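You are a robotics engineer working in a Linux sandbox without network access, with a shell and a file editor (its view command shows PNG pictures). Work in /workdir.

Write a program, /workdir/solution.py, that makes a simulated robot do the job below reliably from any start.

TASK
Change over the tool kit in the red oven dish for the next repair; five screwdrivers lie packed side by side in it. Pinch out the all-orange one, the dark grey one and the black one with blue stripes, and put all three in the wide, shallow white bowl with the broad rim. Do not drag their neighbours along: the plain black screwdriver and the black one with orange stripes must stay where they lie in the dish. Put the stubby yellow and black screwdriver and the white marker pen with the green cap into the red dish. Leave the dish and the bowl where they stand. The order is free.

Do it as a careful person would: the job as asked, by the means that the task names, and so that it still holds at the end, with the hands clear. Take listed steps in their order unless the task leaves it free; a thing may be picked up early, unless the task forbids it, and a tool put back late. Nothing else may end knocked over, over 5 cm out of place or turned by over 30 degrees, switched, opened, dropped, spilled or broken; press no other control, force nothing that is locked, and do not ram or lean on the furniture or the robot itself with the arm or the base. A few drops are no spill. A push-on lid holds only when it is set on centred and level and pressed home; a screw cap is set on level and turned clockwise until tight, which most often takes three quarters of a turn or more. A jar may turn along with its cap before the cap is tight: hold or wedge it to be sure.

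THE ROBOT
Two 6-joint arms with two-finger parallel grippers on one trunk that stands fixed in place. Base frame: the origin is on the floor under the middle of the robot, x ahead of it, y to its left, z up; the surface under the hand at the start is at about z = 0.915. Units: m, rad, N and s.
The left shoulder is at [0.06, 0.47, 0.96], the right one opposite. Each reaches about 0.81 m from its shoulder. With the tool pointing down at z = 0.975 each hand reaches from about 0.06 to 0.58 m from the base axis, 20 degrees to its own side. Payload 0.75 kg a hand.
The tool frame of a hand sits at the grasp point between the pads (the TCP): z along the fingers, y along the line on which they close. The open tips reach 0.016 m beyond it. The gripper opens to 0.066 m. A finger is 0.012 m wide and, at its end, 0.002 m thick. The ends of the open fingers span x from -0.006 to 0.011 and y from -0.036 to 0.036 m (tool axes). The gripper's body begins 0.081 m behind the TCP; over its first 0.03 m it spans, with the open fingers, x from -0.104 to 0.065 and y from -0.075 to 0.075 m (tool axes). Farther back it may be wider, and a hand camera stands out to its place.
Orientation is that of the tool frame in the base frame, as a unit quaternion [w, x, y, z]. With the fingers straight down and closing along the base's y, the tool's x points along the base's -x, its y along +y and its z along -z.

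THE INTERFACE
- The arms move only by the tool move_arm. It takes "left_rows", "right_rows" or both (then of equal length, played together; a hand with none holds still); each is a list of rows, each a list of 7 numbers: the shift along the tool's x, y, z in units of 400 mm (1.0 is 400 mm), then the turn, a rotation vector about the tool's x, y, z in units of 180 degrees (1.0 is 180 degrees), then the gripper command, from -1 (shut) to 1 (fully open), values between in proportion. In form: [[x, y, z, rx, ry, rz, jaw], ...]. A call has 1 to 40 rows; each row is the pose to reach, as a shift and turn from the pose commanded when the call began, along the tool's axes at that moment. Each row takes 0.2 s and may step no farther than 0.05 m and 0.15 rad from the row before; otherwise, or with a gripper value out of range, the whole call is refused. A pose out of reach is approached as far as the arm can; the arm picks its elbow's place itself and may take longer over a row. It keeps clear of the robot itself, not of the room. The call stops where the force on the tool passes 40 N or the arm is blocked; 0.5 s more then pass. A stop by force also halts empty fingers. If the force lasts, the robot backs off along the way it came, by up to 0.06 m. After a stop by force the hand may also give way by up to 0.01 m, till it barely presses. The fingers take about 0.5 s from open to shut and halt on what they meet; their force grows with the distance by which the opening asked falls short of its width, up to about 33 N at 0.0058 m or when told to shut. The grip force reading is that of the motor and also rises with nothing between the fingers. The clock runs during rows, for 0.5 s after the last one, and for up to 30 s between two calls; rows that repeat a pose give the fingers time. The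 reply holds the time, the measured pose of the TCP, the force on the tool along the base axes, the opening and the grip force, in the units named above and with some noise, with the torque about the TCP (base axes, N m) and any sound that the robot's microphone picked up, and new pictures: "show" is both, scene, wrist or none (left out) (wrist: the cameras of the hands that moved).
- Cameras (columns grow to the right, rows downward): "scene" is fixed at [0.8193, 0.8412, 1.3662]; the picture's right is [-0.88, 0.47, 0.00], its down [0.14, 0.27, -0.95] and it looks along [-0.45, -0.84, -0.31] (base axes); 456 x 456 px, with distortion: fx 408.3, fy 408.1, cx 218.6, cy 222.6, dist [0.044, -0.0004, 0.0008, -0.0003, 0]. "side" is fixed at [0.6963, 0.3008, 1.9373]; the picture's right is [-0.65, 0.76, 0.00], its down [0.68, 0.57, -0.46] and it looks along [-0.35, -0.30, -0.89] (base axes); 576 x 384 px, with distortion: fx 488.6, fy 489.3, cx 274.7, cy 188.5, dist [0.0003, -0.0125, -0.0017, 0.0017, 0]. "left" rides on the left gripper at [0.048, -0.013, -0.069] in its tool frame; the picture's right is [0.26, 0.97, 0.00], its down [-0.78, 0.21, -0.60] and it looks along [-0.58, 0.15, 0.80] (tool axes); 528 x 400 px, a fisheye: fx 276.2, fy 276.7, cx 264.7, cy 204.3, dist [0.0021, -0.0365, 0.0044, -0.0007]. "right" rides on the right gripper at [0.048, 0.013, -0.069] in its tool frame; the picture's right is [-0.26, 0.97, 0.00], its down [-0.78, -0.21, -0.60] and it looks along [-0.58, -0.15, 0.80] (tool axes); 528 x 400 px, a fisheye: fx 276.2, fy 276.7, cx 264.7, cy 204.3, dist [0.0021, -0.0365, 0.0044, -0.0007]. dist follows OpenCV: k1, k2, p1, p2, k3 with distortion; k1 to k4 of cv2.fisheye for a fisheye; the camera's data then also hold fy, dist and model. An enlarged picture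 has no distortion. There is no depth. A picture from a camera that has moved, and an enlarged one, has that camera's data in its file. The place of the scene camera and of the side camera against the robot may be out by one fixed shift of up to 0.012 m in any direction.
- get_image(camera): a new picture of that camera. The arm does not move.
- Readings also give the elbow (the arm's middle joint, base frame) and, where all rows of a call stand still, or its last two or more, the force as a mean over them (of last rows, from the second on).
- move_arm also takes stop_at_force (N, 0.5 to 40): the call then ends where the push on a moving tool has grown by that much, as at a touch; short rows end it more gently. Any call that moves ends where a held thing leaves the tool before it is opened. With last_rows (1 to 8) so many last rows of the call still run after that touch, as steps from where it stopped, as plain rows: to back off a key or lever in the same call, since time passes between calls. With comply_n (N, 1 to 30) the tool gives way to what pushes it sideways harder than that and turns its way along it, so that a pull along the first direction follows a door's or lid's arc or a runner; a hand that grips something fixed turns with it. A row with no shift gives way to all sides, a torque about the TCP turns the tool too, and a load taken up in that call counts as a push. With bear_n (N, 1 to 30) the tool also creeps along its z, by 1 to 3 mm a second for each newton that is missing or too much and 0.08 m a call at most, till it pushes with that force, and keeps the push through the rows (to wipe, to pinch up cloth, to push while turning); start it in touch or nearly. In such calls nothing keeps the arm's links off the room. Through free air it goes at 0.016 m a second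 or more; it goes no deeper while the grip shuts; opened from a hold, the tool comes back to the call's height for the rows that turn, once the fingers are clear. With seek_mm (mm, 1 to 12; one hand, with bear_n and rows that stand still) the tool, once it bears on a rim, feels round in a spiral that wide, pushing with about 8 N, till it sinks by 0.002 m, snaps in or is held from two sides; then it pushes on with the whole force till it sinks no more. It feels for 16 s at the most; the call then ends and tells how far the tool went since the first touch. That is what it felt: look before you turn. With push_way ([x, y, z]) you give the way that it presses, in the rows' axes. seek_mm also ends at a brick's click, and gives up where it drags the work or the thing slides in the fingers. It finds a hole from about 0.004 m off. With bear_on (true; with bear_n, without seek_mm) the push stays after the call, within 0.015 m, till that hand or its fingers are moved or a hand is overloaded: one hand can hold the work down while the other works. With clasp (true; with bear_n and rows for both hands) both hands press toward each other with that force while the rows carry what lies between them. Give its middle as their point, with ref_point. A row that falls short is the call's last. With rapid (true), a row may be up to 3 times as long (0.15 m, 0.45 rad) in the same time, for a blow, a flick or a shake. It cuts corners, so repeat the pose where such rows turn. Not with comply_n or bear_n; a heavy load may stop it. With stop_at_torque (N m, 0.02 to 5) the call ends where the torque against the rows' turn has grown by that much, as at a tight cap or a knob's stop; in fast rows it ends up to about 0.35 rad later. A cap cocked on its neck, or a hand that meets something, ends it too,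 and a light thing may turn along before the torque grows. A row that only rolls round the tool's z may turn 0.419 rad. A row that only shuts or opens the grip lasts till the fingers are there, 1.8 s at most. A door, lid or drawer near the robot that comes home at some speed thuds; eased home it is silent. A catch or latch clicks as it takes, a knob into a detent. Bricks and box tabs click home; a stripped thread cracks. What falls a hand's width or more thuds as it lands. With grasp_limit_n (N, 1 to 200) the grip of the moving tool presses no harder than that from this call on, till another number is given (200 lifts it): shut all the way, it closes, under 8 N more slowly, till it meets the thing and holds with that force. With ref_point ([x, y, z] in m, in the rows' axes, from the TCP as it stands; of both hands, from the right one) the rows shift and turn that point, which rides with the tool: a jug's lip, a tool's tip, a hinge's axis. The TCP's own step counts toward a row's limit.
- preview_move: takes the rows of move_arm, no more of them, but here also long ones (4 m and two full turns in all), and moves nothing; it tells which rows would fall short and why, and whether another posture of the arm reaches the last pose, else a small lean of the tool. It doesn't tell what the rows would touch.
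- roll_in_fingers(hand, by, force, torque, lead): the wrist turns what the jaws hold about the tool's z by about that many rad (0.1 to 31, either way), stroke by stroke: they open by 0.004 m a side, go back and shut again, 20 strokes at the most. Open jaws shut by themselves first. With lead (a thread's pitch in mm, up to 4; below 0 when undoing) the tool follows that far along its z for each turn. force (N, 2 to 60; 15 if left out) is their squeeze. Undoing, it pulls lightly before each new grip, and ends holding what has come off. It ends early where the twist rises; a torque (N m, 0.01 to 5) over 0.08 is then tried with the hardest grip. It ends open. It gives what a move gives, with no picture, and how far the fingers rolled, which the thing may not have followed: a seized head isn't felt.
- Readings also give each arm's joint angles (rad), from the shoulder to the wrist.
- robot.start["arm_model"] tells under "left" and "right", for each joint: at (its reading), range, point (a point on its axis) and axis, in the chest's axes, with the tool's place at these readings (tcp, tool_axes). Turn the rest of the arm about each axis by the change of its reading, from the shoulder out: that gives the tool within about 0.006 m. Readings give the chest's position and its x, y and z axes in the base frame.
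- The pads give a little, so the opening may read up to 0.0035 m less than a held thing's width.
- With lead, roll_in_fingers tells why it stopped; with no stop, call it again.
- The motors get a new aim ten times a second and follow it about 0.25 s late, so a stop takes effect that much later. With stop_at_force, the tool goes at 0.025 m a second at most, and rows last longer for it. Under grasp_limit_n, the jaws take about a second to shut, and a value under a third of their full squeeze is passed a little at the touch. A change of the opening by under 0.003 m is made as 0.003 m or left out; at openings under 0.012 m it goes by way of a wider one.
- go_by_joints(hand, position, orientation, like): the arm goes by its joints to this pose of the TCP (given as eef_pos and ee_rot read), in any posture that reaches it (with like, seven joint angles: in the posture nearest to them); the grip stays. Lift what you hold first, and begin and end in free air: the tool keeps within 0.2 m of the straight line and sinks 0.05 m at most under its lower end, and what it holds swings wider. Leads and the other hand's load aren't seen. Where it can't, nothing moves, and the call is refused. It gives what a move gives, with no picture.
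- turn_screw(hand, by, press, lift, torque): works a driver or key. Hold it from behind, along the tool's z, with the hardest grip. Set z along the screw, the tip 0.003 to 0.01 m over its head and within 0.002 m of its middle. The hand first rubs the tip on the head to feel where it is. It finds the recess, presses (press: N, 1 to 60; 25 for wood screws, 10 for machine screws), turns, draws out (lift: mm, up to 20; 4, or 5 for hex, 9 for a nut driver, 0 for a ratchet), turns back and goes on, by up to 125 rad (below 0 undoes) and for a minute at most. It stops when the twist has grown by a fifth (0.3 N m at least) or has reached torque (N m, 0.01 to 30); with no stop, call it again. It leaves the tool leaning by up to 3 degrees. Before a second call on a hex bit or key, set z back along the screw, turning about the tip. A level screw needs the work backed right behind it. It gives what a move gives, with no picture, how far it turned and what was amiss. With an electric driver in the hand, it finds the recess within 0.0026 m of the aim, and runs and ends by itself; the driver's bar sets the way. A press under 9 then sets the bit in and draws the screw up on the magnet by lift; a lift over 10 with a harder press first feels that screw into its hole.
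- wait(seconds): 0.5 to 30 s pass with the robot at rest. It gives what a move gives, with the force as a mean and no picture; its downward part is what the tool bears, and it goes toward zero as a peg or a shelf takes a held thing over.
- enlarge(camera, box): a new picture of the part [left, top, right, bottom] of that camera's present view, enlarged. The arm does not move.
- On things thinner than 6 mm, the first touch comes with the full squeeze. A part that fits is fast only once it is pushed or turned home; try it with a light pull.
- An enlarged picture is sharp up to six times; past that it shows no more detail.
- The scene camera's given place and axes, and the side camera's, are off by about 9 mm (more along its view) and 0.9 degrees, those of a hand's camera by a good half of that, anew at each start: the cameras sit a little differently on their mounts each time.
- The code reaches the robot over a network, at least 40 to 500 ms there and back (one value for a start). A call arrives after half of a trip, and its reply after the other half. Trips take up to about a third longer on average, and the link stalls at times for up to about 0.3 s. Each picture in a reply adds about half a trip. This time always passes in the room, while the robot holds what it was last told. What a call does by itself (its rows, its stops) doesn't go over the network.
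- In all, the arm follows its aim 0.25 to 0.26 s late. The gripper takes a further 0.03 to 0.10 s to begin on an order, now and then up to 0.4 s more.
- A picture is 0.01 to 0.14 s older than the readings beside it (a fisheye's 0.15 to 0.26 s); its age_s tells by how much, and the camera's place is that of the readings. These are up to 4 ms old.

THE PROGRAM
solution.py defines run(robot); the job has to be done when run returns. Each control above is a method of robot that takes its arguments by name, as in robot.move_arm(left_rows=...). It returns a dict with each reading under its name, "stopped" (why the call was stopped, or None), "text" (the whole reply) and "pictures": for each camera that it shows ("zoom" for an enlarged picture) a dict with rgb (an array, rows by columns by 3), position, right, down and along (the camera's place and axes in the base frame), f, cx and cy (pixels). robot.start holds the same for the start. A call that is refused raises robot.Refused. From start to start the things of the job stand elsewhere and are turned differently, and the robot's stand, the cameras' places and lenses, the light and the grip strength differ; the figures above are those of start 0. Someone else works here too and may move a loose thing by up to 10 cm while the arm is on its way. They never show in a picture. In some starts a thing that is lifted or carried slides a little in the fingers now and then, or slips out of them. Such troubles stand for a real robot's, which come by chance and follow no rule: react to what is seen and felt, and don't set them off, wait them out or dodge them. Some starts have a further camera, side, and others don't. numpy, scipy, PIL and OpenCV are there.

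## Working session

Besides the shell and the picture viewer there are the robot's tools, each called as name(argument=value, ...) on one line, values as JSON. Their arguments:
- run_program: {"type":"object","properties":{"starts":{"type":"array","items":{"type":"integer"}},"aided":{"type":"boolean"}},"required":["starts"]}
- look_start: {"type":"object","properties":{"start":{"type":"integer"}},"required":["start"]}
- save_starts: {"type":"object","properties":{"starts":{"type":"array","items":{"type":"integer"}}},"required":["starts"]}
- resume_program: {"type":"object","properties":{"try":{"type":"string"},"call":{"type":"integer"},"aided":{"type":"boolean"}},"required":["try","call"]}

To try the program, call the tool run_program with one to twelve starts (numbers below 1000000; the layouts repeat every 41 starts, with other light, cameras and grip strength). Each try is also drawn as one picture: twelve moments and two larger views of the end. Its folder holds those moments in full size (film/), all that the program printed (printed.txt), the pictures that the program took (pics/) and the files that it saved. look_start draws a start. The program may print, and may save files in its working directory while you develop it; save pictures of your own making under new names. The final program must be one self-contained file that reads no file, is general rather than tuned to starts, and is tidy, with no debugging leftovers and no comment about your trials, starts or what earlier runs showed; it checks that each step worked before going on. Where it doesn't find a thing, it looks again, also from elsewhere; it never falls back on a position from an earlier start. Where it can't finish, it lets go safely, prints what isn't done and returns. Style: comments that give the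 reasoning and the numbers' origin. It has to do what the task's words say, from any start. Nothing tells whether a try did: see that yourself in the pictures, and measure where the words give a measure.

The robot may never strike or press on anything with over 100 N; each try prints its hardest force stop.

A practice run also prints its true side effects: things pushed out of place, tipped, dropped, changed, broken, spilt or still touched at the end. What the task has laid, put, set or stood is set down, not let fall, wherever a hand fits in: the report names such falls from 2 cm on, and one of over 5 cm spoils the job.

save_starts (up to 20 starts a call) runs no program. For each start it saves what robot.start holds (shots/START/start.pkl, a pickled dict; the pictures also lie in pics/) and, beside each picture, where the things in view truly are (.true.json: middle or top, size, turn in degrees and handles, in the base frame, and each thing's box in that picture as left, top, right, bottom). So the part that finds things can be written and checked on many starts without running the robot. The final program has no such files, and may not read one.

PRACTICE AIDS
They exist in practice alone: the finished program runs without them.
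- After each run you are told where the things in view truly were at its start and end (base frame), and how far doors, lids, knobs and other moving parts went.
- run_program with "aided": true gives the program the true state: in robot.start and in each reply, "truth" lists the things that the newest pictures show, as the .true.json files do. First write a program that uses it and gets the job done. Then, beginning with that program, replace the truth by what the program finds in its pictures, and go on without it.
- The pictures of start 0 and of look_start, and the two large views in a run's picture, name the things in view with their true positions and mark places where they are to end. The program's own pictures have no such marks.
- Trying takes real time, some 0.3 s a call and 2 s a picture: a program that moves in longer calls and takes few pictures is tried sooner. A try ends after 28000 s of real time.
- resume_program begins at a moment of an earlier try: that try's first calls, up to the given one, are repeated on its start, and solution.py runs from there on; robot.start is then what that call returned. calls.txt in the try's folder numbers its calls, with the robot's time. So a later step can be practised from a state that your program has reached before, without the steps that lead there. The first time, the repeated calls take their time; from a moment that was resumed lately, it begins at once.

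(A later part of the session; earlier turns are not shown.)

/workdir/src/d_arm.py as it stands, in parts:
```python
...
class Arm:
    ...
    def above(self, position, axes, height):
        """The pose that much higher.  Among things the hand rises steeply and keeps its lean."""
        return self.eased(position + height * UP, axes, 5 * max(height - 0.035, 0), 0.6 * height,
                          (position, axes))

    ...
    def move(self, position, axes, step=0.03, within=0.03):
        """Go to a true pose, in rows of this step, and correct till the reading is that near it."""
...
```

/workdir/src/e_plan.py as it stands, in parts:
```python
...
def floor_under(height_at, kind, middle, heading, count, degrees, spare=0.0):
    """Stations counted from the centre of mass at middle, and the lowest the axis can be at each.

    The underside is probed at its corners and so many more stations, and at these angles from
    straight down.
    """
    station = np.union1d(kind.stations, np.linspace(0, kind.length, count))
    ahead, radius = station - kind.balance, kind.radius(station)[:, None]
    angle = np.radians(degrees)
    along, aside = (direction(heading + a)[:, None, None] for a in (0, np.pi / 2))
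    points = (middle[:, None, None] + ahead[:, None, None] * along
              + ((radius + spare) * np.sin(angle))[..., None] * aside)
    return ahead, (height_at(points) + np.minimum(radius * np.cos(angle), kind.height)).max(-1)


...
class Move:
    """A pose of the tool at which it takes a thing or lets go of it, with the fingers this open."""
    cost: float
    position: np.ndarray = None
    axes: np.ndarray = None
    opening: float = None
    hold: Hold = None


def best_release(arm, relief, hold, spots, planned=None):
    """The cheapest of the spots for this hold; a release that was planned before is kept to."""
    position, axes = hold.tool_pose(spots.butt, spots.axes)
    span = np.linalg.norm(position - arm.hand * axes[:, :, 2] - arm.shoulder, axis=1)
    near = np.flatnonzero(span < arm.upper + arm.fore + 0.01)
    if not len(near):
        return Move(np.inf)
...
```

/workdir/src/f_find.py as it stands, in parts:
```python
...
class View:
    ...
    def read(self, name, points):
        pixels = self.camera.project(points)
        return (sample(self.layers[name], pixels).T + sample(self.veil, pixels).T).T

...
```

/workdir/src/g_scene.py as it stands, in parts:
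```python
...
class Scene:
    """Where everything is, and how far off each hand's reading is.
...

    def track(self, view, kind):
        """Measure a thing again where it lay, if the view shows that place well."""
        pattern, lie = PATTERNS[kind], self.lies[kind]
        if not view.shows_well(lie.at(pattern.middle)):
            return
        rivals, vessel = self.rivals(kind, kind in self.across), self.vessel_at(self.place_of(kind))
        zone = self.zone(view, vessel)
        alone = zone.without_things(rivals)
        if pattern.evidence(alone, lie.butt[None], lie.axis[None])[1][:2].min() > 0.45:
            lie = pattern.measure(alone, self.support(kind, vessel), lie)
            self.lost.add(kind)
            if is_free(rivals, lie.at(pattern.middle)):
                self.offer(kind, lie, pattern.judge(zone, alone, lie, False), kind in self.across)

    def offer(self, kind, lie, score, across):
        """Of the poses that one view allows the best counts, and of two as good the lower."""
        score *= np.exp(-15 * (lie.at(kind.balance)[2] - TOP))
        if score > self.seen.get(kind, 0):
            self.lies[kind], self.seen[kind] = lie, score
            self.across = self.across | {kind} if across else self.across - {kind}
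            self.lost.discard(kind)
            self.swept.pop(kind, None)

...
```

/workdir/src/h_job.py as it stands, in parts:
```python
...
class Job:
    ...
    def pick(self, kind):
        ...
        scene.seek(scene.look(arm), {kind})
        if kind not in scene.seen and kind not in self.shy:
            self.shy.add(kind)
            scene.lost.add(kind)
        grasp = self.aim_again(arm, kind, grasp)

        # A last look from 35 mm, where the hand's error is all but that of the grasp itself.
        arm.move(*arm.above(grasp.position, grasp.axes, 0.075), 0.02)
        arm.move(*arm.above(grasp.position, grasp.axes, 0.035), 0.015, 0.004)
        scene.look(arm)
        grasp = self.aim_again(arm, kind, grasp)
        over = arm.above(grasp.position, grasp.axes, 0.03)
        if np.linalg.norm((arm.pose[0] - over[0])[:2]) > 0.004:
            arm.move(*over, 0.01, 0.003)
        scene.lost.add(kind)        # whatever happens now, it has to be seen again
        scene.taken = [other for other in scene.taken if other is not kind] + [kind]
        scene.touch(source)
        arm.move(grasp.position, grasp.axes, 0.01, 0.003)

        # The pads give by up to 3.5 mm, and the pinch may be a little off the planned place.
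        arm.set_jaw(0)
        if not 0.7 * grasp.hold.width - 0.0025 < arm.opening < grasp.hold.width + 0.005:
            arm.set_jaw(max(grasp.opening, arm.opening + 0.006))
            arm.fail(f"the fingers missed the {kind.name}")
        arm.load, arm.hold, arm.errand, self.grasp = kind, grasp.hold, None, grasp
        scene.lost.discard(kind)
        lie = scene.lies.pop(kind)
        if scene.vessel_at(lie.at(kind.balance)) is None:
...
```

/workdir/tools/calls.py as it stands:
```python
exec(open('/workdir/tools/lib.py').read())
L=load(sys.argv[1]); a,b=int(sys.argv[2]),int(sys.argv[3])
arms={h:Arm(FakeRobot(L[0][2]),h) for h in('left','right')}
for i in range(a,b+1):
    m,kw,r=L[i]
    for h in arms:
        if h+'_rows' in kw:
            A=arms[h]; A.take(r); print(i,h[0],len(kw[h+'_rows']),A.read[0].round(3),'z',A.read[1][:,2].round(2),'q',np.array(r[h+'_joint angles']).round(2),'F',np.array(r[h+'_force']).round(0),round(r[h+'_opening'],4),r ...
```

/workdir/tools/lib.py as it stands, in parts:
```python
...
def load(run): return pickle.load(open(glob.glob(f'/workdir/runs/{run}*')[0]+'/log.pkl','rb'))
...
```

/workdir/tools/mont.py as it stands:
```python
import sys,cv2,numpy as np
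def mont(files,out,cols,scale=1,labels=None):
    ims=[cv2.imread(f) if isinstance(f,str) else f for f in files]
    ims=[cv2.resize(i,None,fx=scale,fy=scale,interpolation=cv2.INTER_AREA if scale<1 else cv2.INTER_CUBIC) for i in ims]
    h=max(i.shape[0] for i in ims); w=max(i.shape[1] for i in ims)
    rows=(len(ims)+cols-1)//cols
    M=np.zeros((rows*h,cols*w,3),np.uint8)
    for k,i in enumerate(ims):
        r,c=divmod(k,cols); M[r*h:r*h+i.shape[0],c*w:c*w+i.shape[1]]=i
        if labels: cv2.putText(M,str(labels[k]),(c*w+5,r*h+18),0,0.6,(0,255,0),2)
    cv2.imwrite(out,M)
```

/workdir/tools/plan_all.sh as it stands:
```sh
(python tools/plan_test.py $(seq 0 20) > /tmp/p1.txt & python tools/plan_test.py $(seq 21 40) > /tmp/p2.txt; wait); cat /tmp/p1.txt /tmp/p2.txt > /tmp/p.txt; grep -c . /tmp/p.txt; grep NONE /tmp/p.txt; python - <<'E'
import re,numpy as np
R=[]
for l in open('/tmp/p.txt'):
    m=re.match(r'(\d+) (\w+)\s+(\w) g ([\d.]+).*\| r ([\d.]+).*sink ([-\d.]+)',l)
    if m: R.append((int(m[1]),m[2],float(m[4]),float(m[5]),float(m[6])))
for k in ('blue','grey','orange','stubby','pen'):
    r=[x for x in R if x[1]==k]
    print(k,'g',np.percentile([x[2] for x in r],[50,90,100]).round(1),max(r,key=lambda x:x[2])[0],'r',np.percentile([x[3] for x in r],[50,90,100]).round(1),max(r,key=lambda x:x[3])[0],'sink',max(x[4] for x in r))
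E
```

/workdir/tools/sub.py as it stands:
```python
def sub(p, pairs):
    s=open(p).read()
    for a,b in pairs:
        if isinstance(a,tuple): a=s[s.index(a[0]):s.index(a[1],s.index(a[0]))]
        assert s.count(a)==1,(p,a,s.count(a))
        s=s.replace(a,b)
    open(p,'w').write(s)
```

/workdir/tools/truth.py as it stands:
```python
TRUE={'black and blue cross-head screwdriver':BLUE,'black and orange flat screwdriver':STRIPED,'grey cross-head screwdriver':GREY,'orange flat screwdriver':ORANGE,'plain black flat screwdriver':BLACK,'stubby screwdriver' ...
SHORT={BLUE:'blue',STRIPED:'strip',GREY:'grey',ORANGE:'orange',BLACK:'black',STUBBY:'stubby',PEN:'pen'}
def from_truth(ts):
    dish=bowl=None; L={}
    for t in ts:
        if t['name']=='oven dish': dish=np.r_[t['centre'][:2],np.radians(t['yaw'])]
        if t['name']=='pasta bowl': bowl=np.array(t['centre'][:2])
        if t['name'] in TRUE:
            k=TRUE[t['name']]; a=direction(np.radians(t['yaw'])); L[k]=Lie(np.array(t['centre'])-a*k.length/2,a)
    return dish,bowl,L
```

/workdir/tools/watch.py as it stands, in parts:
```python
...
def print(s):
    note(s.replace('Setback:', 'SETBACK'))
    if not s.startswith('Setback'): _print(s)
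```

View /workdir/view/a.png

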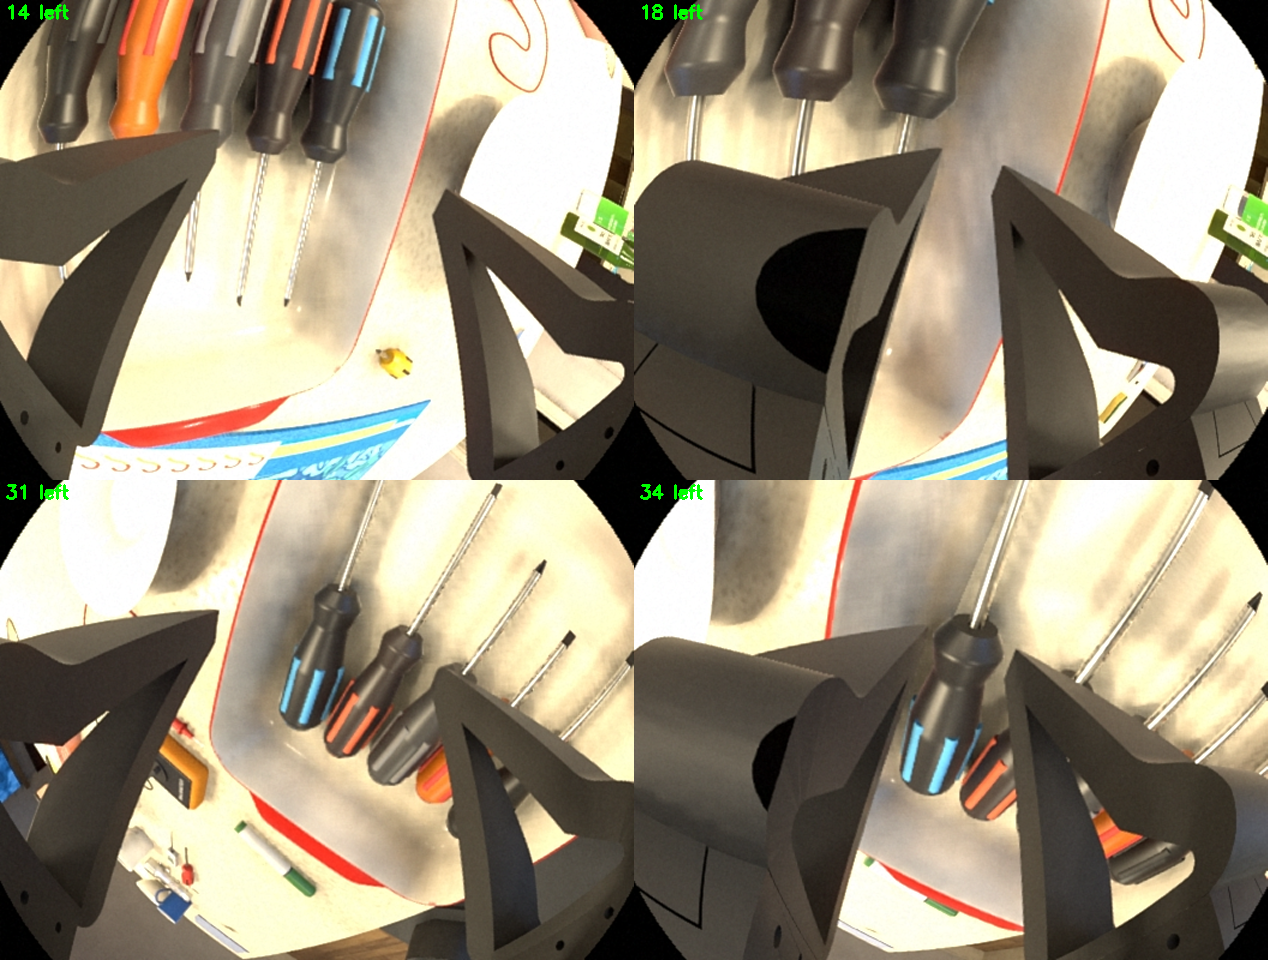

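```bash
cd /workdir && cat tools/trk.py tools/lib.py tools/ev6.py; grep -B2 -A3 "again False" runs/020_start229/notes.txt runs/020_start234/notes.txt runs/021_start236/notes.txt | cut -c1-200
```

```text
# trk.py RUN call name : the tracked pose (green) against the true one (magenta)
exec(open('/workdir/tools/ev6.py').read().split("if __name__")[0])
run,calls,name=sys.argv[1],[int(x) for x in sys.argv[2].split(',')],sys.argv[3]
L=load(run); K=INV[name]; cur=[0]; st=Scene.study; ims=[]
class Done(Exception): pass
def study(S,A,p):
    i=[j for j,l in enumerate(L) if l[2].get('time_s')==A.reply['time_s']][0]
    if i>max(calls): raise Done
    before=S.lies.get(K); v=st(S,A,p)
    if i in calls and K in S.lies and A.side==(sys.argv[4] if len(sys.argv)>4 else 'right'):
        dt,b,Lt=from_truth(A.reply['truth']); dd=S.dish.copy(); t=Lt[K]
        if dt is not None:
            dd[2]=dt[2]+wrap(2*(dd[2]-dt[2]))/2; R=turn((dd[2]-dt[2])*UP); t=Lie(np.r_[dd[:2],0]+R@(t.butt-np.r_[dt[:2],0]),R@t.axis)
        P=PATTERNS[K]; al=S.zone(v,S.vessel_at(S.place_of(K))).without_things(S.rivals(K,False))
        for n,l in (('before',before),('now',S.lies[K]),('true',t),('true refined',P.refine(al,t,.003))):
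            if l: f,s=P.evidence(al,l.butt[None],l.axis[None]); print(i,n,l.butt.round(3),'h %.1f s %.1f'%(np.degrees(heading_of(l.axis)),np.degrees(np.arcsin(l.axis[2]))),f[:,0].round(2),s[:,0].round(2),P.score(al,l.butt[None],l.axis[None]).round(3))
        im=cv2.resize(p['rgb'][...,::-1],None,fx=1.4,fy=1.4); im[cv2.resize(np.isnan(al.veil).astype(np.uint8),None,fx=1.4,fy=1.4)>0]//=2
        draw(im,v.camera,K,S.lies[K],(0,255,0),1.4); draw(im,v.camera,K,t,(255,0,255),1.4); ims.append(im)
    return v
Scene.study=study
try: one(glob.glob('runs/'+run+'*')[0])
except Done: pass
mont(ims,'view/a.png',2,1,[str(c) for c in calls])
import sys,glob,pickle,time,os
sys.path.insert(0,'/workdir/tools')
exec(''.join(open(f).read() for f in sorted(glob.glob('/workdir/src/*.py'))))
exec(open('/workdir/tools/truth.py').read())
np.set_printoptions(precision=4,suppress=True,linewidth=200)
from mont import mont
class FakeRobot:
    def __init__(s,start): s.start=start
def load(run): return pickle.load(open(glob.glob(f'/workdir/runs/{run}*')[0]+'/log.pkl','rb'))
def note(*a): print(*a)
def draw(im,cam,kind,lie,col,z=1,off=(0,0)):
    s=np.unique(np.r_[kind.stations]); P=lie.at(s); n=unit(np.cross(lie.axis,P-cam.position))*kind.radius(s)[:,None]
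    px=(cam.project(np.r_[P+n,(P-n)[::-1]])-off+.5)*z-.5
    cv2.polylines(im,[np.rint(px*8).astype(np.int32)],True,col,1,cv2.LINE_AA,3)
def crop(pic,cam,kind,lies,size=300):
    c=cam.project(lies[0].at(np.array([-.02,kind.length/2,kind.length+.01]))); h=int(min(max(np.abs(c-c[1]).max(),40),200)); o=(c[1]-h).astype(int)
    im=cv2.warpAffine(pic['rgb'][...,::-1],np.array([[1,0,-o[0]],[0,1,-o[1]]],float),(2*h,2*h)); z=size/(2*h); im=cv2.resize(im,(size,size),interpolation=cv2.INTER_CUBIC)
    for l,col in zip(lies,((0,255,0),(255,0,255))): draw(im,cam,kind,l,col,z,o)
    return im
# replay logged runs through the present Scene (tracking and search); errors against the truth
exec(open('/workdir/tools/lib.py').read())
if os.environ.get('PATCH'): exec(open(os.environ['PATCH']).read())
from multiprocessing import Pool
cv2.setNumThreads(1)
INV={v:k for k,v in SHORT.items()}
def one(d):
    L=pickle.load(open(d+'/log.pkl','rb')); S=Scene(FakeRobot(L[0][2])); out=[]; held=None; t0=time.process_time()
    for s in pickle.load(open(d+'/snap.pkl','rb')):
        if s['i']==0: continue
        A=S.arms[s['side']=='right']; r=L[s['i']][2]; A.take(r); A.load=INV.get(s['load']); A.hold=s['load'] and Hold(*s['hold']); extra=set()
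        if held and held is not A.load:
            if SHORT[held] in s['lies']: S.lies[held]=Lie(*s['lies'][SHORT[held]])
            S.lost.add(held); extra={held}
        if A.load and A.load is not held:
            S.lies.pop(A.load,None); S.lost.discard(A.load); S.taken=[k for k in S.taken if k is not A.load]+[A.load]
        held=A.load
        v=S.study(A,r['pictures'][A.side])
        if not held and A.read[0][2]>1.02: S.seek(v,(S.lost|extra))
        dt,b,Lt=from_truth(s['truth'].values()); dd=S.dish.copy(); dd[2]=dt[2]+wrap(2*(dd[2]-dt[2]))/2
        for k in S.lies:
            if k not in Lt or [n for n in TRUE if TRUE[n] is k][0] not in s['now']: continue
            q=Lt[k].at(k.length/2); p=S.lies[k].at(k.length/2)
            inb=b is not None and np.linalg.norm(q[:2]-b)<.1
            e=np.r_[(p[:2]-S.bowl)-(q[:2]-b) if inb else in_dish_axes(dd,p)-in_dish_axes(dt,q),(p-q)[2]]*1e3
            out.append((d[5:],s['i'],SHORT[k],'bowl' if inb else 'dish' if outside_rim(dt,q)<0 else 'top',k in S.seen,k in S.lost,e,np.degrees(wrap(heading_of(S.lies[k].axis)-heading_of(Lt[k].axis))),k in S.across))
    return out,[SHORT.get(k) for k in S.lost],time.process_time()-t0
if __name__=='__main__':
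    ds=[os.path.dirname(f) for pre in sys.argv[1:] for f in sorted(glob.glob(f'runs/{pre}*/snap.pkl'))]
    with Pool(2) as p: O=p.map(one,ds,1)
    R=sum([o[0] for o in O],[]); pickle.dump(R,open('/tmp/R6.pkl','wb'))
    print('lost at end',[(d[5:],o[1]) for d,o in zip(ds,O) if o[1]],'cpu %.1f'%np.mean([o[2] for o in O]))
    for where,names in (('bowl',['blue']),('bowl',['grey']),('bowl',['orange']),('dish',['blue','grey','orange','black','strip']),('dish',['stubby','pen']),('top',['stubby','pen'])):
        r=[x for x in R if x[3]==where and x[2] in names]; E=np.array([x[6] for x in r if x[4]]); h=np.linalg.norm(E[:,:2],axis=1)
        print(where,names[0],'seen',len(E),'lost',sum(x[5] for x in r),'across',sum(x[8] for x in r),'xy 50/90/98/max',np.percentile(h,[50,90,98,100]).round(1),'z',np.percentile(E[:,2],[2,10,50,90,98]).round(1),'flips',sum(abs(x[7])>25 for x in r if x[4]))
runs/020_start229/notes.txt- 36 again True 19.3306 [14.2 -2.7 -0. ]
runs/020_start229/notes.txt- 40 look r z=0.971 err=[ -2   9 -37   0  -1   3] lost=[] rims 0.00 0.00 bowl[-1 -2] orange 0.31[-23   6   1] black 0.32[-26   1  -1]
runs/020_start229/notes.txt: 40 again False 19.3306 [0. 0. 0.]
runs/020_start229/notes.txt- 41 at grasp [1.1 0.3 2.5] F 7.7000
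runs/020_start229/notes.txt- 42 shut 0.0043 0.0052 32.8000
runs/020_start229/notes.txt- 44 release 7.6263 [ 0.5527 -0.0927  0.9698] [ 0.52  0.05 -0.85] [ 0.78 -0.36  1.06  2.61]
--
runs/020_start234/notes.txt-  6 again True 0.0981 [-5.  -1.   1.8]
runs/020_start234/notes.txt-  9 look r z=0.975 err=[-38 -38  32   0  -3   1] lost=[] rims 0.00 0.00 bowl[0 0] strip 0.27[ 0  0 -2] orange 0.36[ 1 -2 -2] grey 0.32[ 0 -3 -4]
runs/020_start234/notes.txt:  9 again False 0.0981 [0. 0. 0.]
runs/020_start234/notes.txt- 10 at grasp [-1.1  0.7 -1.7] F 5.5000
runs/020_start234/notes.txt- 11 shut 0.0025 0.0052 28.1000
runs/020_start234/notes.txt- 13 release 14.8385 [ 0.6067 -0.122   0.9713] [ 0.29  0.41 -0.86] [ 0.48  0.28  1.18 -1.94]
--
runs/021_start236/notes.txt- 77 again True 7.4340 [-1.   2.4  0.2]
runs/021_start236/notes.txt- 80 look r z=0.968 err=[-64 -39  74   1   5   1] lost=[] rims 0.00 0.00 bowl[ 0 -1]
runs/021_start236/notes.txt: 80 again False 7.4340 [0. 0. 0.]
runs/021_start236/notes.txt- 82 at grasp [-0.2  1.6 -0.6] F 4.8000
runs/021_start236/notes.txt- 83 shut 0.0042 0.0052 30.3000
runs/021_start236/notes.txt- 85 release 0.9600 [ 0.3642 -0.113   0.9467] [-0.04 -0.17 -0.98] [ 1.   -0.05  1.6  -0.33]
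```

```bash
cd /workdir && cat > /tmp/patch_low.py <<'E'
import inspect,re
_src=open('/workdir/src/g_scene.py').read()
_a=_src.index('    def track(');_b=_src.index('    def offer(')
import textwrap
exec(textwrap.dedent(_src[_a:_b]).replace('> 0.45','> float(os.environ["LOW"])'))
Scene.track=track
E
for a in "021_start231 18 blue left" "020_start234 9 blue right" "021_start236 80 stubby right" "020_start229 40 grey right"; do echo $a; LOW=0.2 PATCH=/tmp/patch_low.py python tools/trk.py $a; cp view/a.png /tmp/t_$(echo $a | cut -d' ' -f1).png; done; python - <<'E'
import sys; sys.path.insert(0,'/workdir/tools')
from mont import mont; import cv2,glob
f=sorted(glob.glob('/tmp/t_02*.png')); mont([cv2.imread(x)[:, :740] for x in f],'/workdir/view/a.png',2,0.9,f)
E
```

```text
021_start231 18 blue left
18 before [0.453 0.172 0.934] h -89.4 s 0.0 [0.18 1.   0.   0.  ] [0.58 0.44 0.   0.  ] [0.142]
18 now [0.464 0.172 0.934] h -96.9 s 0.0 [0.3  0.99 0.   1.  ] [0.58 0.48 0.   0.12] [0.211]
18 true [0.45  0.174 0.937] h -89.8 s 0.0 [-0.03  0.99  0.    0.95] [0.54 0.41 0.   0.12] [0.098]
18 true refined [0.46  0.172 0.937] h -95.6 s -0.6 [0.33 1.   0.   1.  ] [0.58 0.44 0.   0.12] [0.211]
020_start234 9 blue right
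9 before [ 0.496 -0.035  0.935] h -87.9 s 0.0 [0.43 1.   0.   1.  ] [0.54 0.44 0.   1.  ] [0.424]
9 now [ 0.496 -0.035  0.935] h -87.9 s 0.0 [0.44 1.   0.   0.99] [0.54 0.44 0.   1.  ] [0.426]
9 true [ 0.5   -0.034  0.937] h -89.6 s 0.0 [0.16 1.   0.   1.  ] [0.54 0.41 0.   1.  ] [0.344]
9 true refined [ 0.498 -0.034  0.938] h -89.0 s -0.6 [0.33 1.   0.   1.  ] [0.54 0.41 0.   1.  ] [0.39]
021_start236 80 stubby right
80 before [ 0.646 -0.167  0.928] h -51.7 s 0.0 [0.82 0.   1.   1.  ] [0.15 0.   0.12 0.62] [0.21]
80 now [ 0.646 -0.167  0.928] h -51.7 s 0.0 [0.82 0.   1.   1.  ] [0.15 0.   0.12 0.62] [0.21]
80 true [ 0.646 -0.172  0.931] h -51.0 s 0.0 [ 0.75  0.   -1.    1.  ] [0.15 0.   0.09 0.75] [0.215]
80 true refined [ 0.651 -0.172  0.931] h -55.0 s 0.0 [0.69 1.   1.   0.8 ] [0.19 0.15 0.18 1.  ] [0.287]
020_start229 40 grey right
40 before [0.382 0.066 0.934] h -89.4 s 0.0 [-0.11  0.92  1.    1.  ] [0.65 0.74 0.58 1.  ] [0.367]
40 now [0.384 0.068 0.934] h -91.1 s 0.0 [0.07 0.79 1.   1.  ] [0.62 0.7  0.48 1.  ] [0.393]
40 true [0.381 0.067 0.934] h -89.4 s 0.0 [-0.08  0.98  0.79  1.  ] [0.65 0.74 0.55 1.  ] [0.374]
40 true refined [0.381 0.068 0.934] h -89.4 s 0.0 [-0.03  0.99  0.88  1.  ] [0.65 0.7  0.52 1.  ] [0.384]
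```

View /workdir/view/a.png

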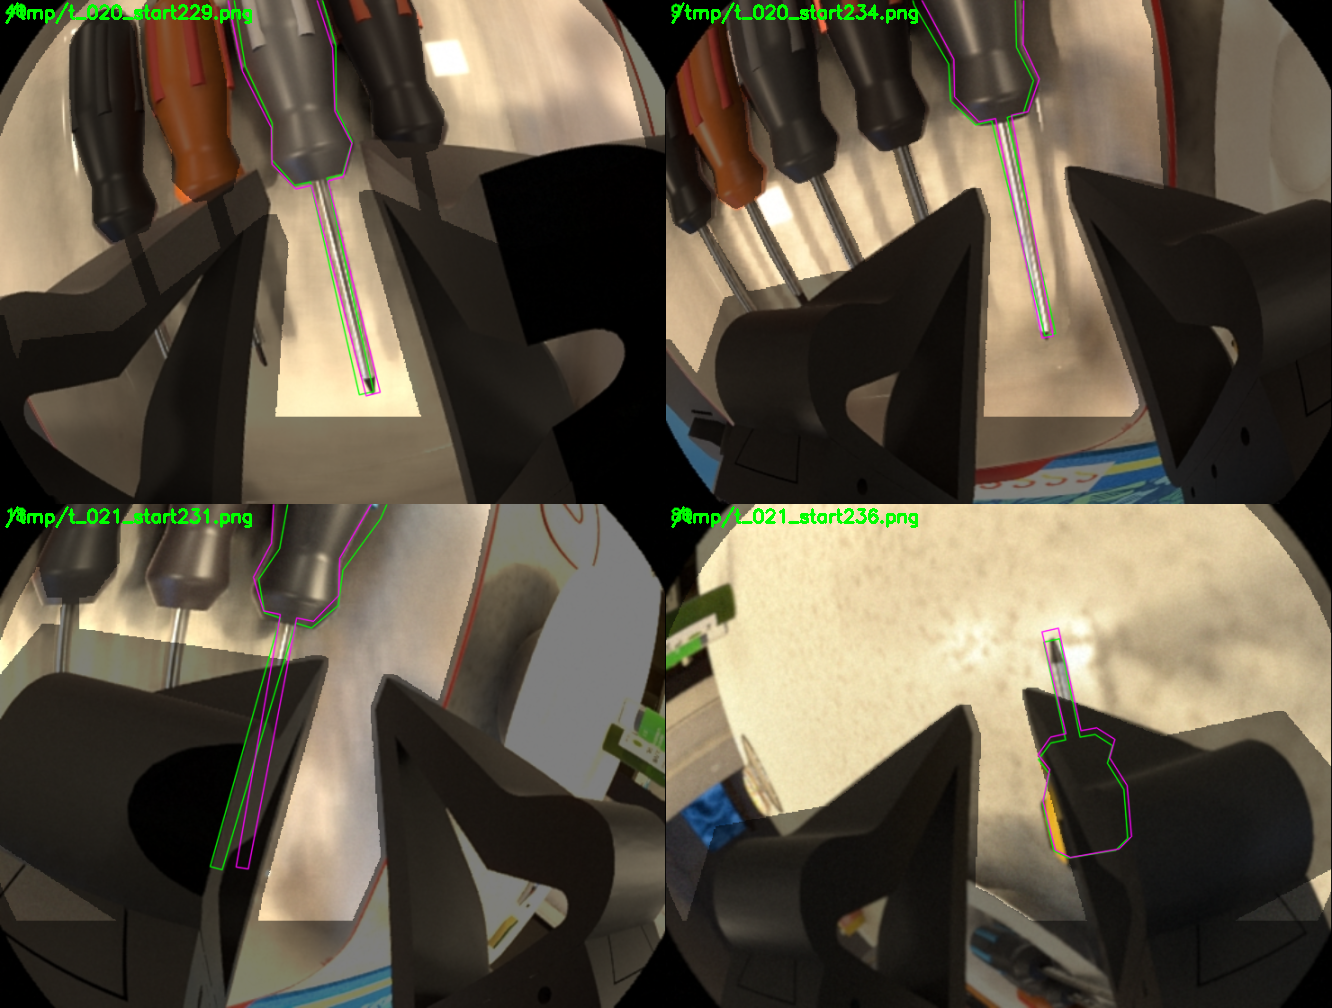

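```bash
cd /workdir && cat > /tmp/rolls.py <<'E'
exec(open('/workdir/tools/lib.py').read())
import re
R=[]
for f in sorted(sum([glob.glob(f'runs/{p}*/log.pkl') for p in sys.argv[1:]],[])):
    d=os.path.dirname(f); L=pickle.load(open(f,'rb')); N=open(d+'/notes.txt').read().split('\n')
    for j,l in enumerate(N):
        if '== plan' in l: name,side=l.split()[3:5]
        if 'at grasp' in l:
            i=int(l.split()[0]); r=L[i][2]; w,x,y,z=r[side+'_ee_rot']; ax=Rotation.from_quat([x,y,z,w]).as_matrix()
            roll=np.arcsin(abs(ax[2,1])); sh=[m for m in N[j+1:j+4] if ' shut ' in m][0].split(); width=float(sh[3]); got=float(sh[2])
            op=r[side+'_opening']; marg=op/2*np.cos(roll)-0.008*np.sin(roll)-width/2
            off=np.array(re.findall(r'\[([-\d. ]*)\]',l)[0].split(),float)
            R.append((marg*1e3,d[5:],i,name,round(np.degrees(roll)),round((op-width)*500),off.round(0),float(l.split()[-1]),got,width))
R.sort(key=lambda r:r[0]); print(len(R), np.percentile([r[4] for r in R],[50,75,90,100]))
for r in R[:22]: print('%.1f'%r[0],*r[1:])
print('misses'); 
for r in R:
    if r[8]<0.7*r[9]-0.0025 or r[6][2]>4: print('%.1f'%r[0],*r[1:])
E
python /tmp/rolls.py 016 017 019 020 021
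```

```text
Traceback (most recent call last):
  File "/tmp/rolls.py", line 13, in <module>
    R.append((marg*1e3,d[5:],i,name,round(np.degrees(roll)),round((op-width)*500),off.round(0),float(l.split()[-1]),got,width))
                                                                                               ~~~~~^^^^^^^^^^^^^^^
ValueError: could not convert string to float: '-1.1]'
```

```bash
cd /workdir && sed -i "s/float(l.split()\[-1\])/l.split()[-1]/" /tmp/rolls.py && python /tmp/rolls.py 016 017 019 020 021
```

```text
236 [ 2.  6. 12. 37.]
-0.3 021_start236 82 stubby 37 6 [-0.  2. -1.] 4.8000 0.0042 0.0052
0.2 021_start231 20 blue 31 5 [ 1. -1. 11.] 21.7000 0.0 0.0052
0.4 016_start26 100 stubby 32 6 [ 0. -1.  5.] 4.8] 0.0042 0.0052
0.9 016_start26 37 grey 0 1 [-1.  2.  0.] 0.2] 0.0293 0.03
1.8 020_start223 99 stubby 20 6 [1. 1. 0.] 0.7000 0.0302 0.032
1.9 016_start30 9 blue 25 6 [ 0. -0.  0.] 0.3] 0.0043 0.0052
2.0 016_start108 112 stubby 20 6 [ 1. -2.  2.] 1.7] 0.0304 0.032
2.3 016_start108 9 blue 22 6 [-1.  0. -1.] -1.1] 0.0043 0.0052
2.6 020_start233 14 blue 20 6 [1. 0. 3.] 7.7000 0.0 0.0052
2.9 016_start108 54 grey 0 3 [1. 0. 2.] 1.8] 0.0289 0.03
3.0 016_start37 80 stubby 34 10 [0. 4. 7.] 7.4] 0.003 0.0052
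3.4 020_start234 76 stubby 14 6 [ 2. -0. -0.] 5.0000 0.0277 0.032
3.8 016_start112 10 blue 32 10 [ 1. -0.  7.] 7.1] 0.0023 0.0052
3.9 020_start232 82 stubby 12 6 [-1.  0. -3.] 6.1000 0.0281 0.032
4.0 016_start30 38 grey 13 6 [-0. -2.  1.] ] 0.0043 0.0052
4.1 017_start54 78 stubby 25 10 [-1.  0.  0.] ] 0.0308 0.032
4.4 020_start224 27 blue 10 6 [-1.  0. -0.] 6.0000 0.0047 0.0052
4.4 019_start214 77 stubby 9 6 [-1.  2.  2.] 6.2000 0.0273 0.032
4.5 021_start239 14 blue 10 6 [-1.  1.  1.] 6.8000 0.0027 0.0052
4.8 019_start227 10 blue 8 6 [ 0. -0.  2.] 5.8000 0.0044 0.0052
4.8 017_start57 53 orange 7 6 [-0.  0.  1.] 0.7] 0.0043 0.0052
4.8 021_start237 80 stubby 7 6 [-1.  1.  1.] 7.1000 0.0267 0.032
misses
0.2 021_start231 20 blue 31 5 [ 1. -1. 11.] 21.7000 0.0 0.0052
0.4 016_start26 100 stubby 32 6 [ 0. -1.  5.] 4.8] 0.0042 0.0052
2.6 020_start233 14 blue 20 6 [1. 0. 3.] 7.7000 0.0 0.0052
3.0 016_start37 80 stubby 34 10 [0. 4. 7.] 7.4] 0.003 0.0052
3.8 016_start112 10 blue 32 10 [ 1. -0.  7.] 7.1] 0.0023 0.0052
5.8 016_start26 85 stubby 20 10 [ 2. -0.  5.] 4.6] 0.0308 0.032
6.8 016_start26 16 blue 13 9 [ 0. -2.  8.] 7.9] 0.0274 0.032
8.0 016_start4 55 orange 9 9 [-1.  0.  8.] 7.6] 0.0043 0.0052
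9.0 019_start228 119 pen 6 10 [-0.  0.  5.] 6.0000 0.0156 0.017
9.4 019_start226 104 pen 2 10 [0. 0. 5.] 24.5000 0.0156 0.017
9.5 019_start224 158 pen 0 9 [ 0. -1.  6.] 25.8000 0.0158 0.017
9.7 019_start214 99 pen 3 10 [ 1. -1.  6.] 27.4000 0.0156 0.017
9.7 017_start56 106 pen 1 10 [0. 0. 5.] 4.6] 0.0151 0.017
10.2 021_start239 108 pen 1 10 [2. 0. 8.] 19.9000 0.0156 0.017
10.5 016_start37 33 grey 0 11 [0. 1. 5.] 5.1] 0.004 0.0052
```

```bash
cd /workdir && cp -r src keep/src_021 && python - <<'E'
import sys; sys.path.insert(0,'tools')
from sub import sub
sub('src/e_plan.py',[
('''    The underside is probed at its corners and so many more stations, and at these angles from
    straight down.
    """''','''    The underside is probed at its corners and so many more stations, and at these angles from
    straight down, as if it were larger all round by spare.
    """'''),
('''    points = (middle[:, None, None] + ahead[:, None, None] * along
''','''    stretched = ahead + spare * (2 * station / kind.length - 1)
    points = (middle[:, None, None] + stretched[:, None, None] * along
'''),
('''    hold: Hold = None


def best_release''','''    hold: Hold = None

    @property
    def mouth(self):
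        """Back along the fingers, where their tips have just reached the thing."""
        return self.position - 0.012 * self.axes[:, 2]


def best_release'''),
])
sub('src/h_job.py',[
('''        arm.move(*arm.above(grasp.position, grasp.axes, 0.035), 0.015, 0.004)
''','''        arm.move(*arm.above(grasp.mouth, grasp.axes, 0.025), 0.015, 0.004)
'''),
('''        over = arm.above(grasp.position, grasp.axes, 0.03)
''','''        over = arm.above(grasp.mouth, grasp.axes, 0.021)
'''),
('''        arm.move(grasp.position, grasp.axes, 0.01, 0.003)

''','''        # If leaning fingers came straight down all the way, one would land on the thing.
        arm.move(grasp.mouth, grasp.axes, 0.01, 0.004)
        arm.move(grasp.position, grasp.axes, 0.01, 0.003)

'''),
])
E
for l in 0.45 0.38; do LOW=$l PATCH=/tmp/patch_low.py timeout 280 python tools/ev6.py 021; done
```

```text
lost at end [] cpu 31.6
bowl blue seen 55 lost 0 across 0 xy 50/90/98/max [1.7 3.2 4.  4.6] z [-2.7 -2.3 -1.3  0.6  1.6] flips 0
bowl grey seen 38 lost 0 across 0 xy 50/90/98/max [ 2.4  9.2 22.5 27.4] z [-1.3 -1.  -0.1  1.1  7.5] flips 0
bowl orange seen 28 lost 0 across 0 xy 50/90/98/max [ 2.4  8.3 12.4 13.9] z [-5.5 -4.  -0.9  0.3  1.7] flips 0
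dish blue seen 523 lost 1 across 0 xy 50/90/98/max [ 1.9  4.1  7.7 13. ] z [-2.9 -2.4 -0.8  0.1  0.6] flips 0
dish stubby seen 61 lost 0 across 0 xy 50/90/98/max [2.  3.6 6.9 8. ] z [-9.6 -0.6 -0.1  0.4  0.6] flips 0
top stubby seen 129 lost 7 across 0 xy 50/90/98/max [ 2.6  5.9 11.5 16.6] z [-3.1 -2.6 -2.1  0.5  2.1] flips 0
lost at end [('021_start229', ['black'])] cpu 34.5
bowl blue seen 59 lost 0 across 0 xy 50/90/98/max [ 1.8  3.3  4.5 22.5] z [-2.7 -2.3 -1.4  0.9  1.9] flips 0
bowl grey seen 46 lost 0 across 0 xy 50/90/98/max [ 3.  20.2 31.  32. ] z [-1.6 -1.1  0.   6.9 14.2] flips 1
bowl orange seen 29 lost 0 across 0 xy 50/90/98/max [ 3.4  6.9  9.9 11.5] z [-5.4 -4.5 -0.8  1.5  7.2] flips 0
dish blue seen 536 lost 3 across 0 xy 50/90/98/max [  1.9   4.1   8.3 261.8] z [-2.9 -2.4 -0.8  0.1  0.6] flips 0
dish stubby seen 61 lost 0 across 0 xy 50/90/98/max [2.  3.6 6.9 8. ] z [-9.6 -0.6 -0.1  0.4  0.6] flips 0
top stubby seen 131 lost 7 across 0 xy 50/90/98/max [ 2.6  5.8 11.4 16.6] z [-3.1 -2.6 -2.1  0.5  2.1] flips 0
```

```bash
cd /workdir && grep -l "slipped" runs/*/notes.txt runs/*/printed.txt 2>/dev/null | head -20; for f in $(grep -l "slipped" runs/*/notes.txt); do d=$(basename $(dirname $f)); grep "slipped" $f | while read n rest; do echo "$d $n $rest"; python tools/calls.py $d $((n-2)) $n 2>/dev/null | cut -c1-220; done; done | head -70
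```

```text
runs/015_start26/notes.txt
runs/016_start112/notes.txt
runs/016_start26/notes.txt
runs/019_start219/notes.txt
runs/019_start225/notes.txt
runs/020_start224/notes.txt
015_start26 72 SETBACK the stubby screwdriver slipped out
70 r 1 [ 0.631 -0.15   0.929] z [ 0.67 -0.19 -0.72] q [ 0.68  0.86  0.    0.83 -0.71  1.07 -1.43] F [-9. -8.  6.] 0.0281  []
71 r 3 [ 0.626 -0.152  0.95 ] z [ 0.65 -0.19 -0.74] q [ 0.68  0.84  0.    0.8  -0.66  1.12 -1.48] F [15. 11. -5.] 0.0277  []
72 r 4 [ 0.608 -0.168  1.03 ] z [ 0.67 -0.18 -0.72] q [ 0.68  0.69  0.    0.82 -0.65  1.21 -1.57] F [-12. -10.  -2.] 0.0 stopped in row 4 (right hand): the held thing left the tool; the commanded pose is now the measured
016_start112 86 SETBACK the stubby screwdriver slipped out
84 r 1 [ 0.547 -0.156  0.934] z [ 0.24 -0.03 -0.97] q [ 0.63  0.73  0.    0.9  -0.18  1.34 -2.47] F [-6. -4.  1.] 0.027  []
85 r 3 [ 0.544 -0.16   0.959] z [ 0.22 -0.05 -0.97] q [ 0.63  0.73  0.    0.82 -0.17  1.44 -2.48] F [ 1.  0. -8.] 0.027  []
86 r 4 [ 0.548 -0.157  1.061] z [ 0.41  0.12 -0.91] q [ 0.62  0.53  0.    0.86 -0.14  1.34 -2.5 ] F [13.  9.  8.] 0.0 stopped in row 4 (right hand): the held thing left the tool; the commanded pose is now the measured on
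016_start26 88 SETBACK the stubby screwdriver slipped out
86 r 1 [ 0.633 -0.152  0.931] z [ 0.66 -0.17 -0.73] q [ 0.67  0.86  0.    0.83 -0.68  1.06 -1.45] F [ 4.  5. 10.] 0.0308  []
87 r 3 [ 0.626 -0.149  0.95 ] z [ 0.65 -0.17 -0.74] q [ 0.68  0.84  0.    0.78 -0.65  1.12 -1.5 ] F [24. 20. -1.] 0.0308  []
88 r 4 [ 0.626 -0.154  1.01 ] z [ 0.71 -0.15 -0.69] q [ 0.68  0.74  0.    0.81 -0.68  1.11 -1.49] F [-14. -12.  -5.] 0.0 stopped in row 3 (right hand): the held thing left the tool; the commanded pose is now the measured
019_start219 105 SETBACK the marker pen slipped out.
103 l 4 [0.418 0.175 0.941] z [-0.09  0.37 -0.92] q [ 0.78  0.65  0.    1.04 -0.21  1.78 -0.56] F [ 4. -2.  6.] 0.0371  []
104 l 1 [0.418 0.176 0.94 ] z [-0.09  0.37 -0.92] q [ 0.78  0.65  0.    1.05 -0.21  1.78 -0.56] F [ 6. -6. 11.] 0.0125  []
105 l 3 [0.416 0.176 0.962] z [-0.09  0.38 -0.92] q [ 0.78  0.64  0.    0.99 -0.22  1.85 -0.58] F [-2.  2. -1.] 0.0 stopped in row 3 (left hand): the held thing left the tool; the commanded pose is now the measured one [
019_start225 77 SETBACK the stubby screwdriver slipped out.
75 r 1 [ 0.632 -0.351  0.939] z [ 0.2   0.31 -0.93] q [0.11 0.69 0.   0.98 0.31 1.24 2.04] F [-21.  -1.   0.] 0.0268  []
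76 r 3 [ 0.632 -0.353  0.971] z [ 0.19  0.3  -0.93] q [0.11 0.69 0.   0.87 0.29 1.35 2.08] F [-12.   0. -10.] 0.0268  []
77 r 4 [ 0.633 -0.352  1.062] z [ 0.36  0.36 -0.86] q [0.09 0.54 0.   0.87 0.34 1.31 2.05] F [-25.  -4. -12.] 0.0 stopped in row 4 (right hand): the held thing left the tool; the commanded pose is now the measured one ['
020_start224 93 SETBACK the stubby screwdriver slipped out.
91 r 1 [ 0.638 -0.306  0.935] z [ 0.36  0.34 -0.87] q [0.19 0.62 0.   1.16 0.33 0.95 2.3 ] F [-6.  0.  2.] 0.027  []
92 r 3 [ 0.638 -0.308  0.963] z [ 0.35  0.33 -0.88] q [0.19 0.6  0.   1.08 0.3  1.04 2.34] F [-2.  0. -9.] 0.0285  []
93 r 3 [ 0.638 -0.309  0.971] z [ 0.35  0.33 -0.88] q [0.19 0.6  0.   1.06 0.3  1.06 2.35] F [ 0. -1. -0.] 0.0 stopped in row 1 (right hand): the held thing left the tool; the commanded pose is now the measured one ['sto
```

```bash
cd /workdir && bash tools/plan_all.sh; awk 'length>100' src/*.py
```

```text
205
blue g [1.7 1.7 6.7] 26 r [13.1 18.7 23.7] 26 sink 0.018
grey g [ 0.4  0.4 15.9] 11 r [11.3 20.1 25.6] 26 sink 0.023
orange g [4.8 6.3 6.3] 9 r [19.1 23.7 26.2] 13 sink 0.024
stubby g [ 2.2  9.2 21.4] 37 r [1.  1.3 2. ] 9 sink 0.004
pen g [1.6 2.2 5.7] 4 r [ 5.5  7.3 14.4] 37 sink 0.008
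```

```bash
cd /workdir && ls runs/019_start225 runs/019_start225/film; cat runs/019_start225/printed.txt; tail -5 runs/019_start225/calls.txt | cut -c1-200
```

```text
runs/019_start225:
calls.txt
film
film.png
log.pkl
notes.txt
pics
printed.txt
snap.pkl
solution.py

runs/019_start225/film:
00_0s.png
01_25s.png
02_37s.png
03_59s.png
04_78s.png
05_97s.png
06_109s.png
07_134s.png
08_161s.png
09_195s.png
10_217s.png
11_242s.png
125 235.6 s move_arm
126 236.4 s move_arm
127 239.0 s move_arm
128 239.8 s move_arm
129 242.3 s move_arm
```

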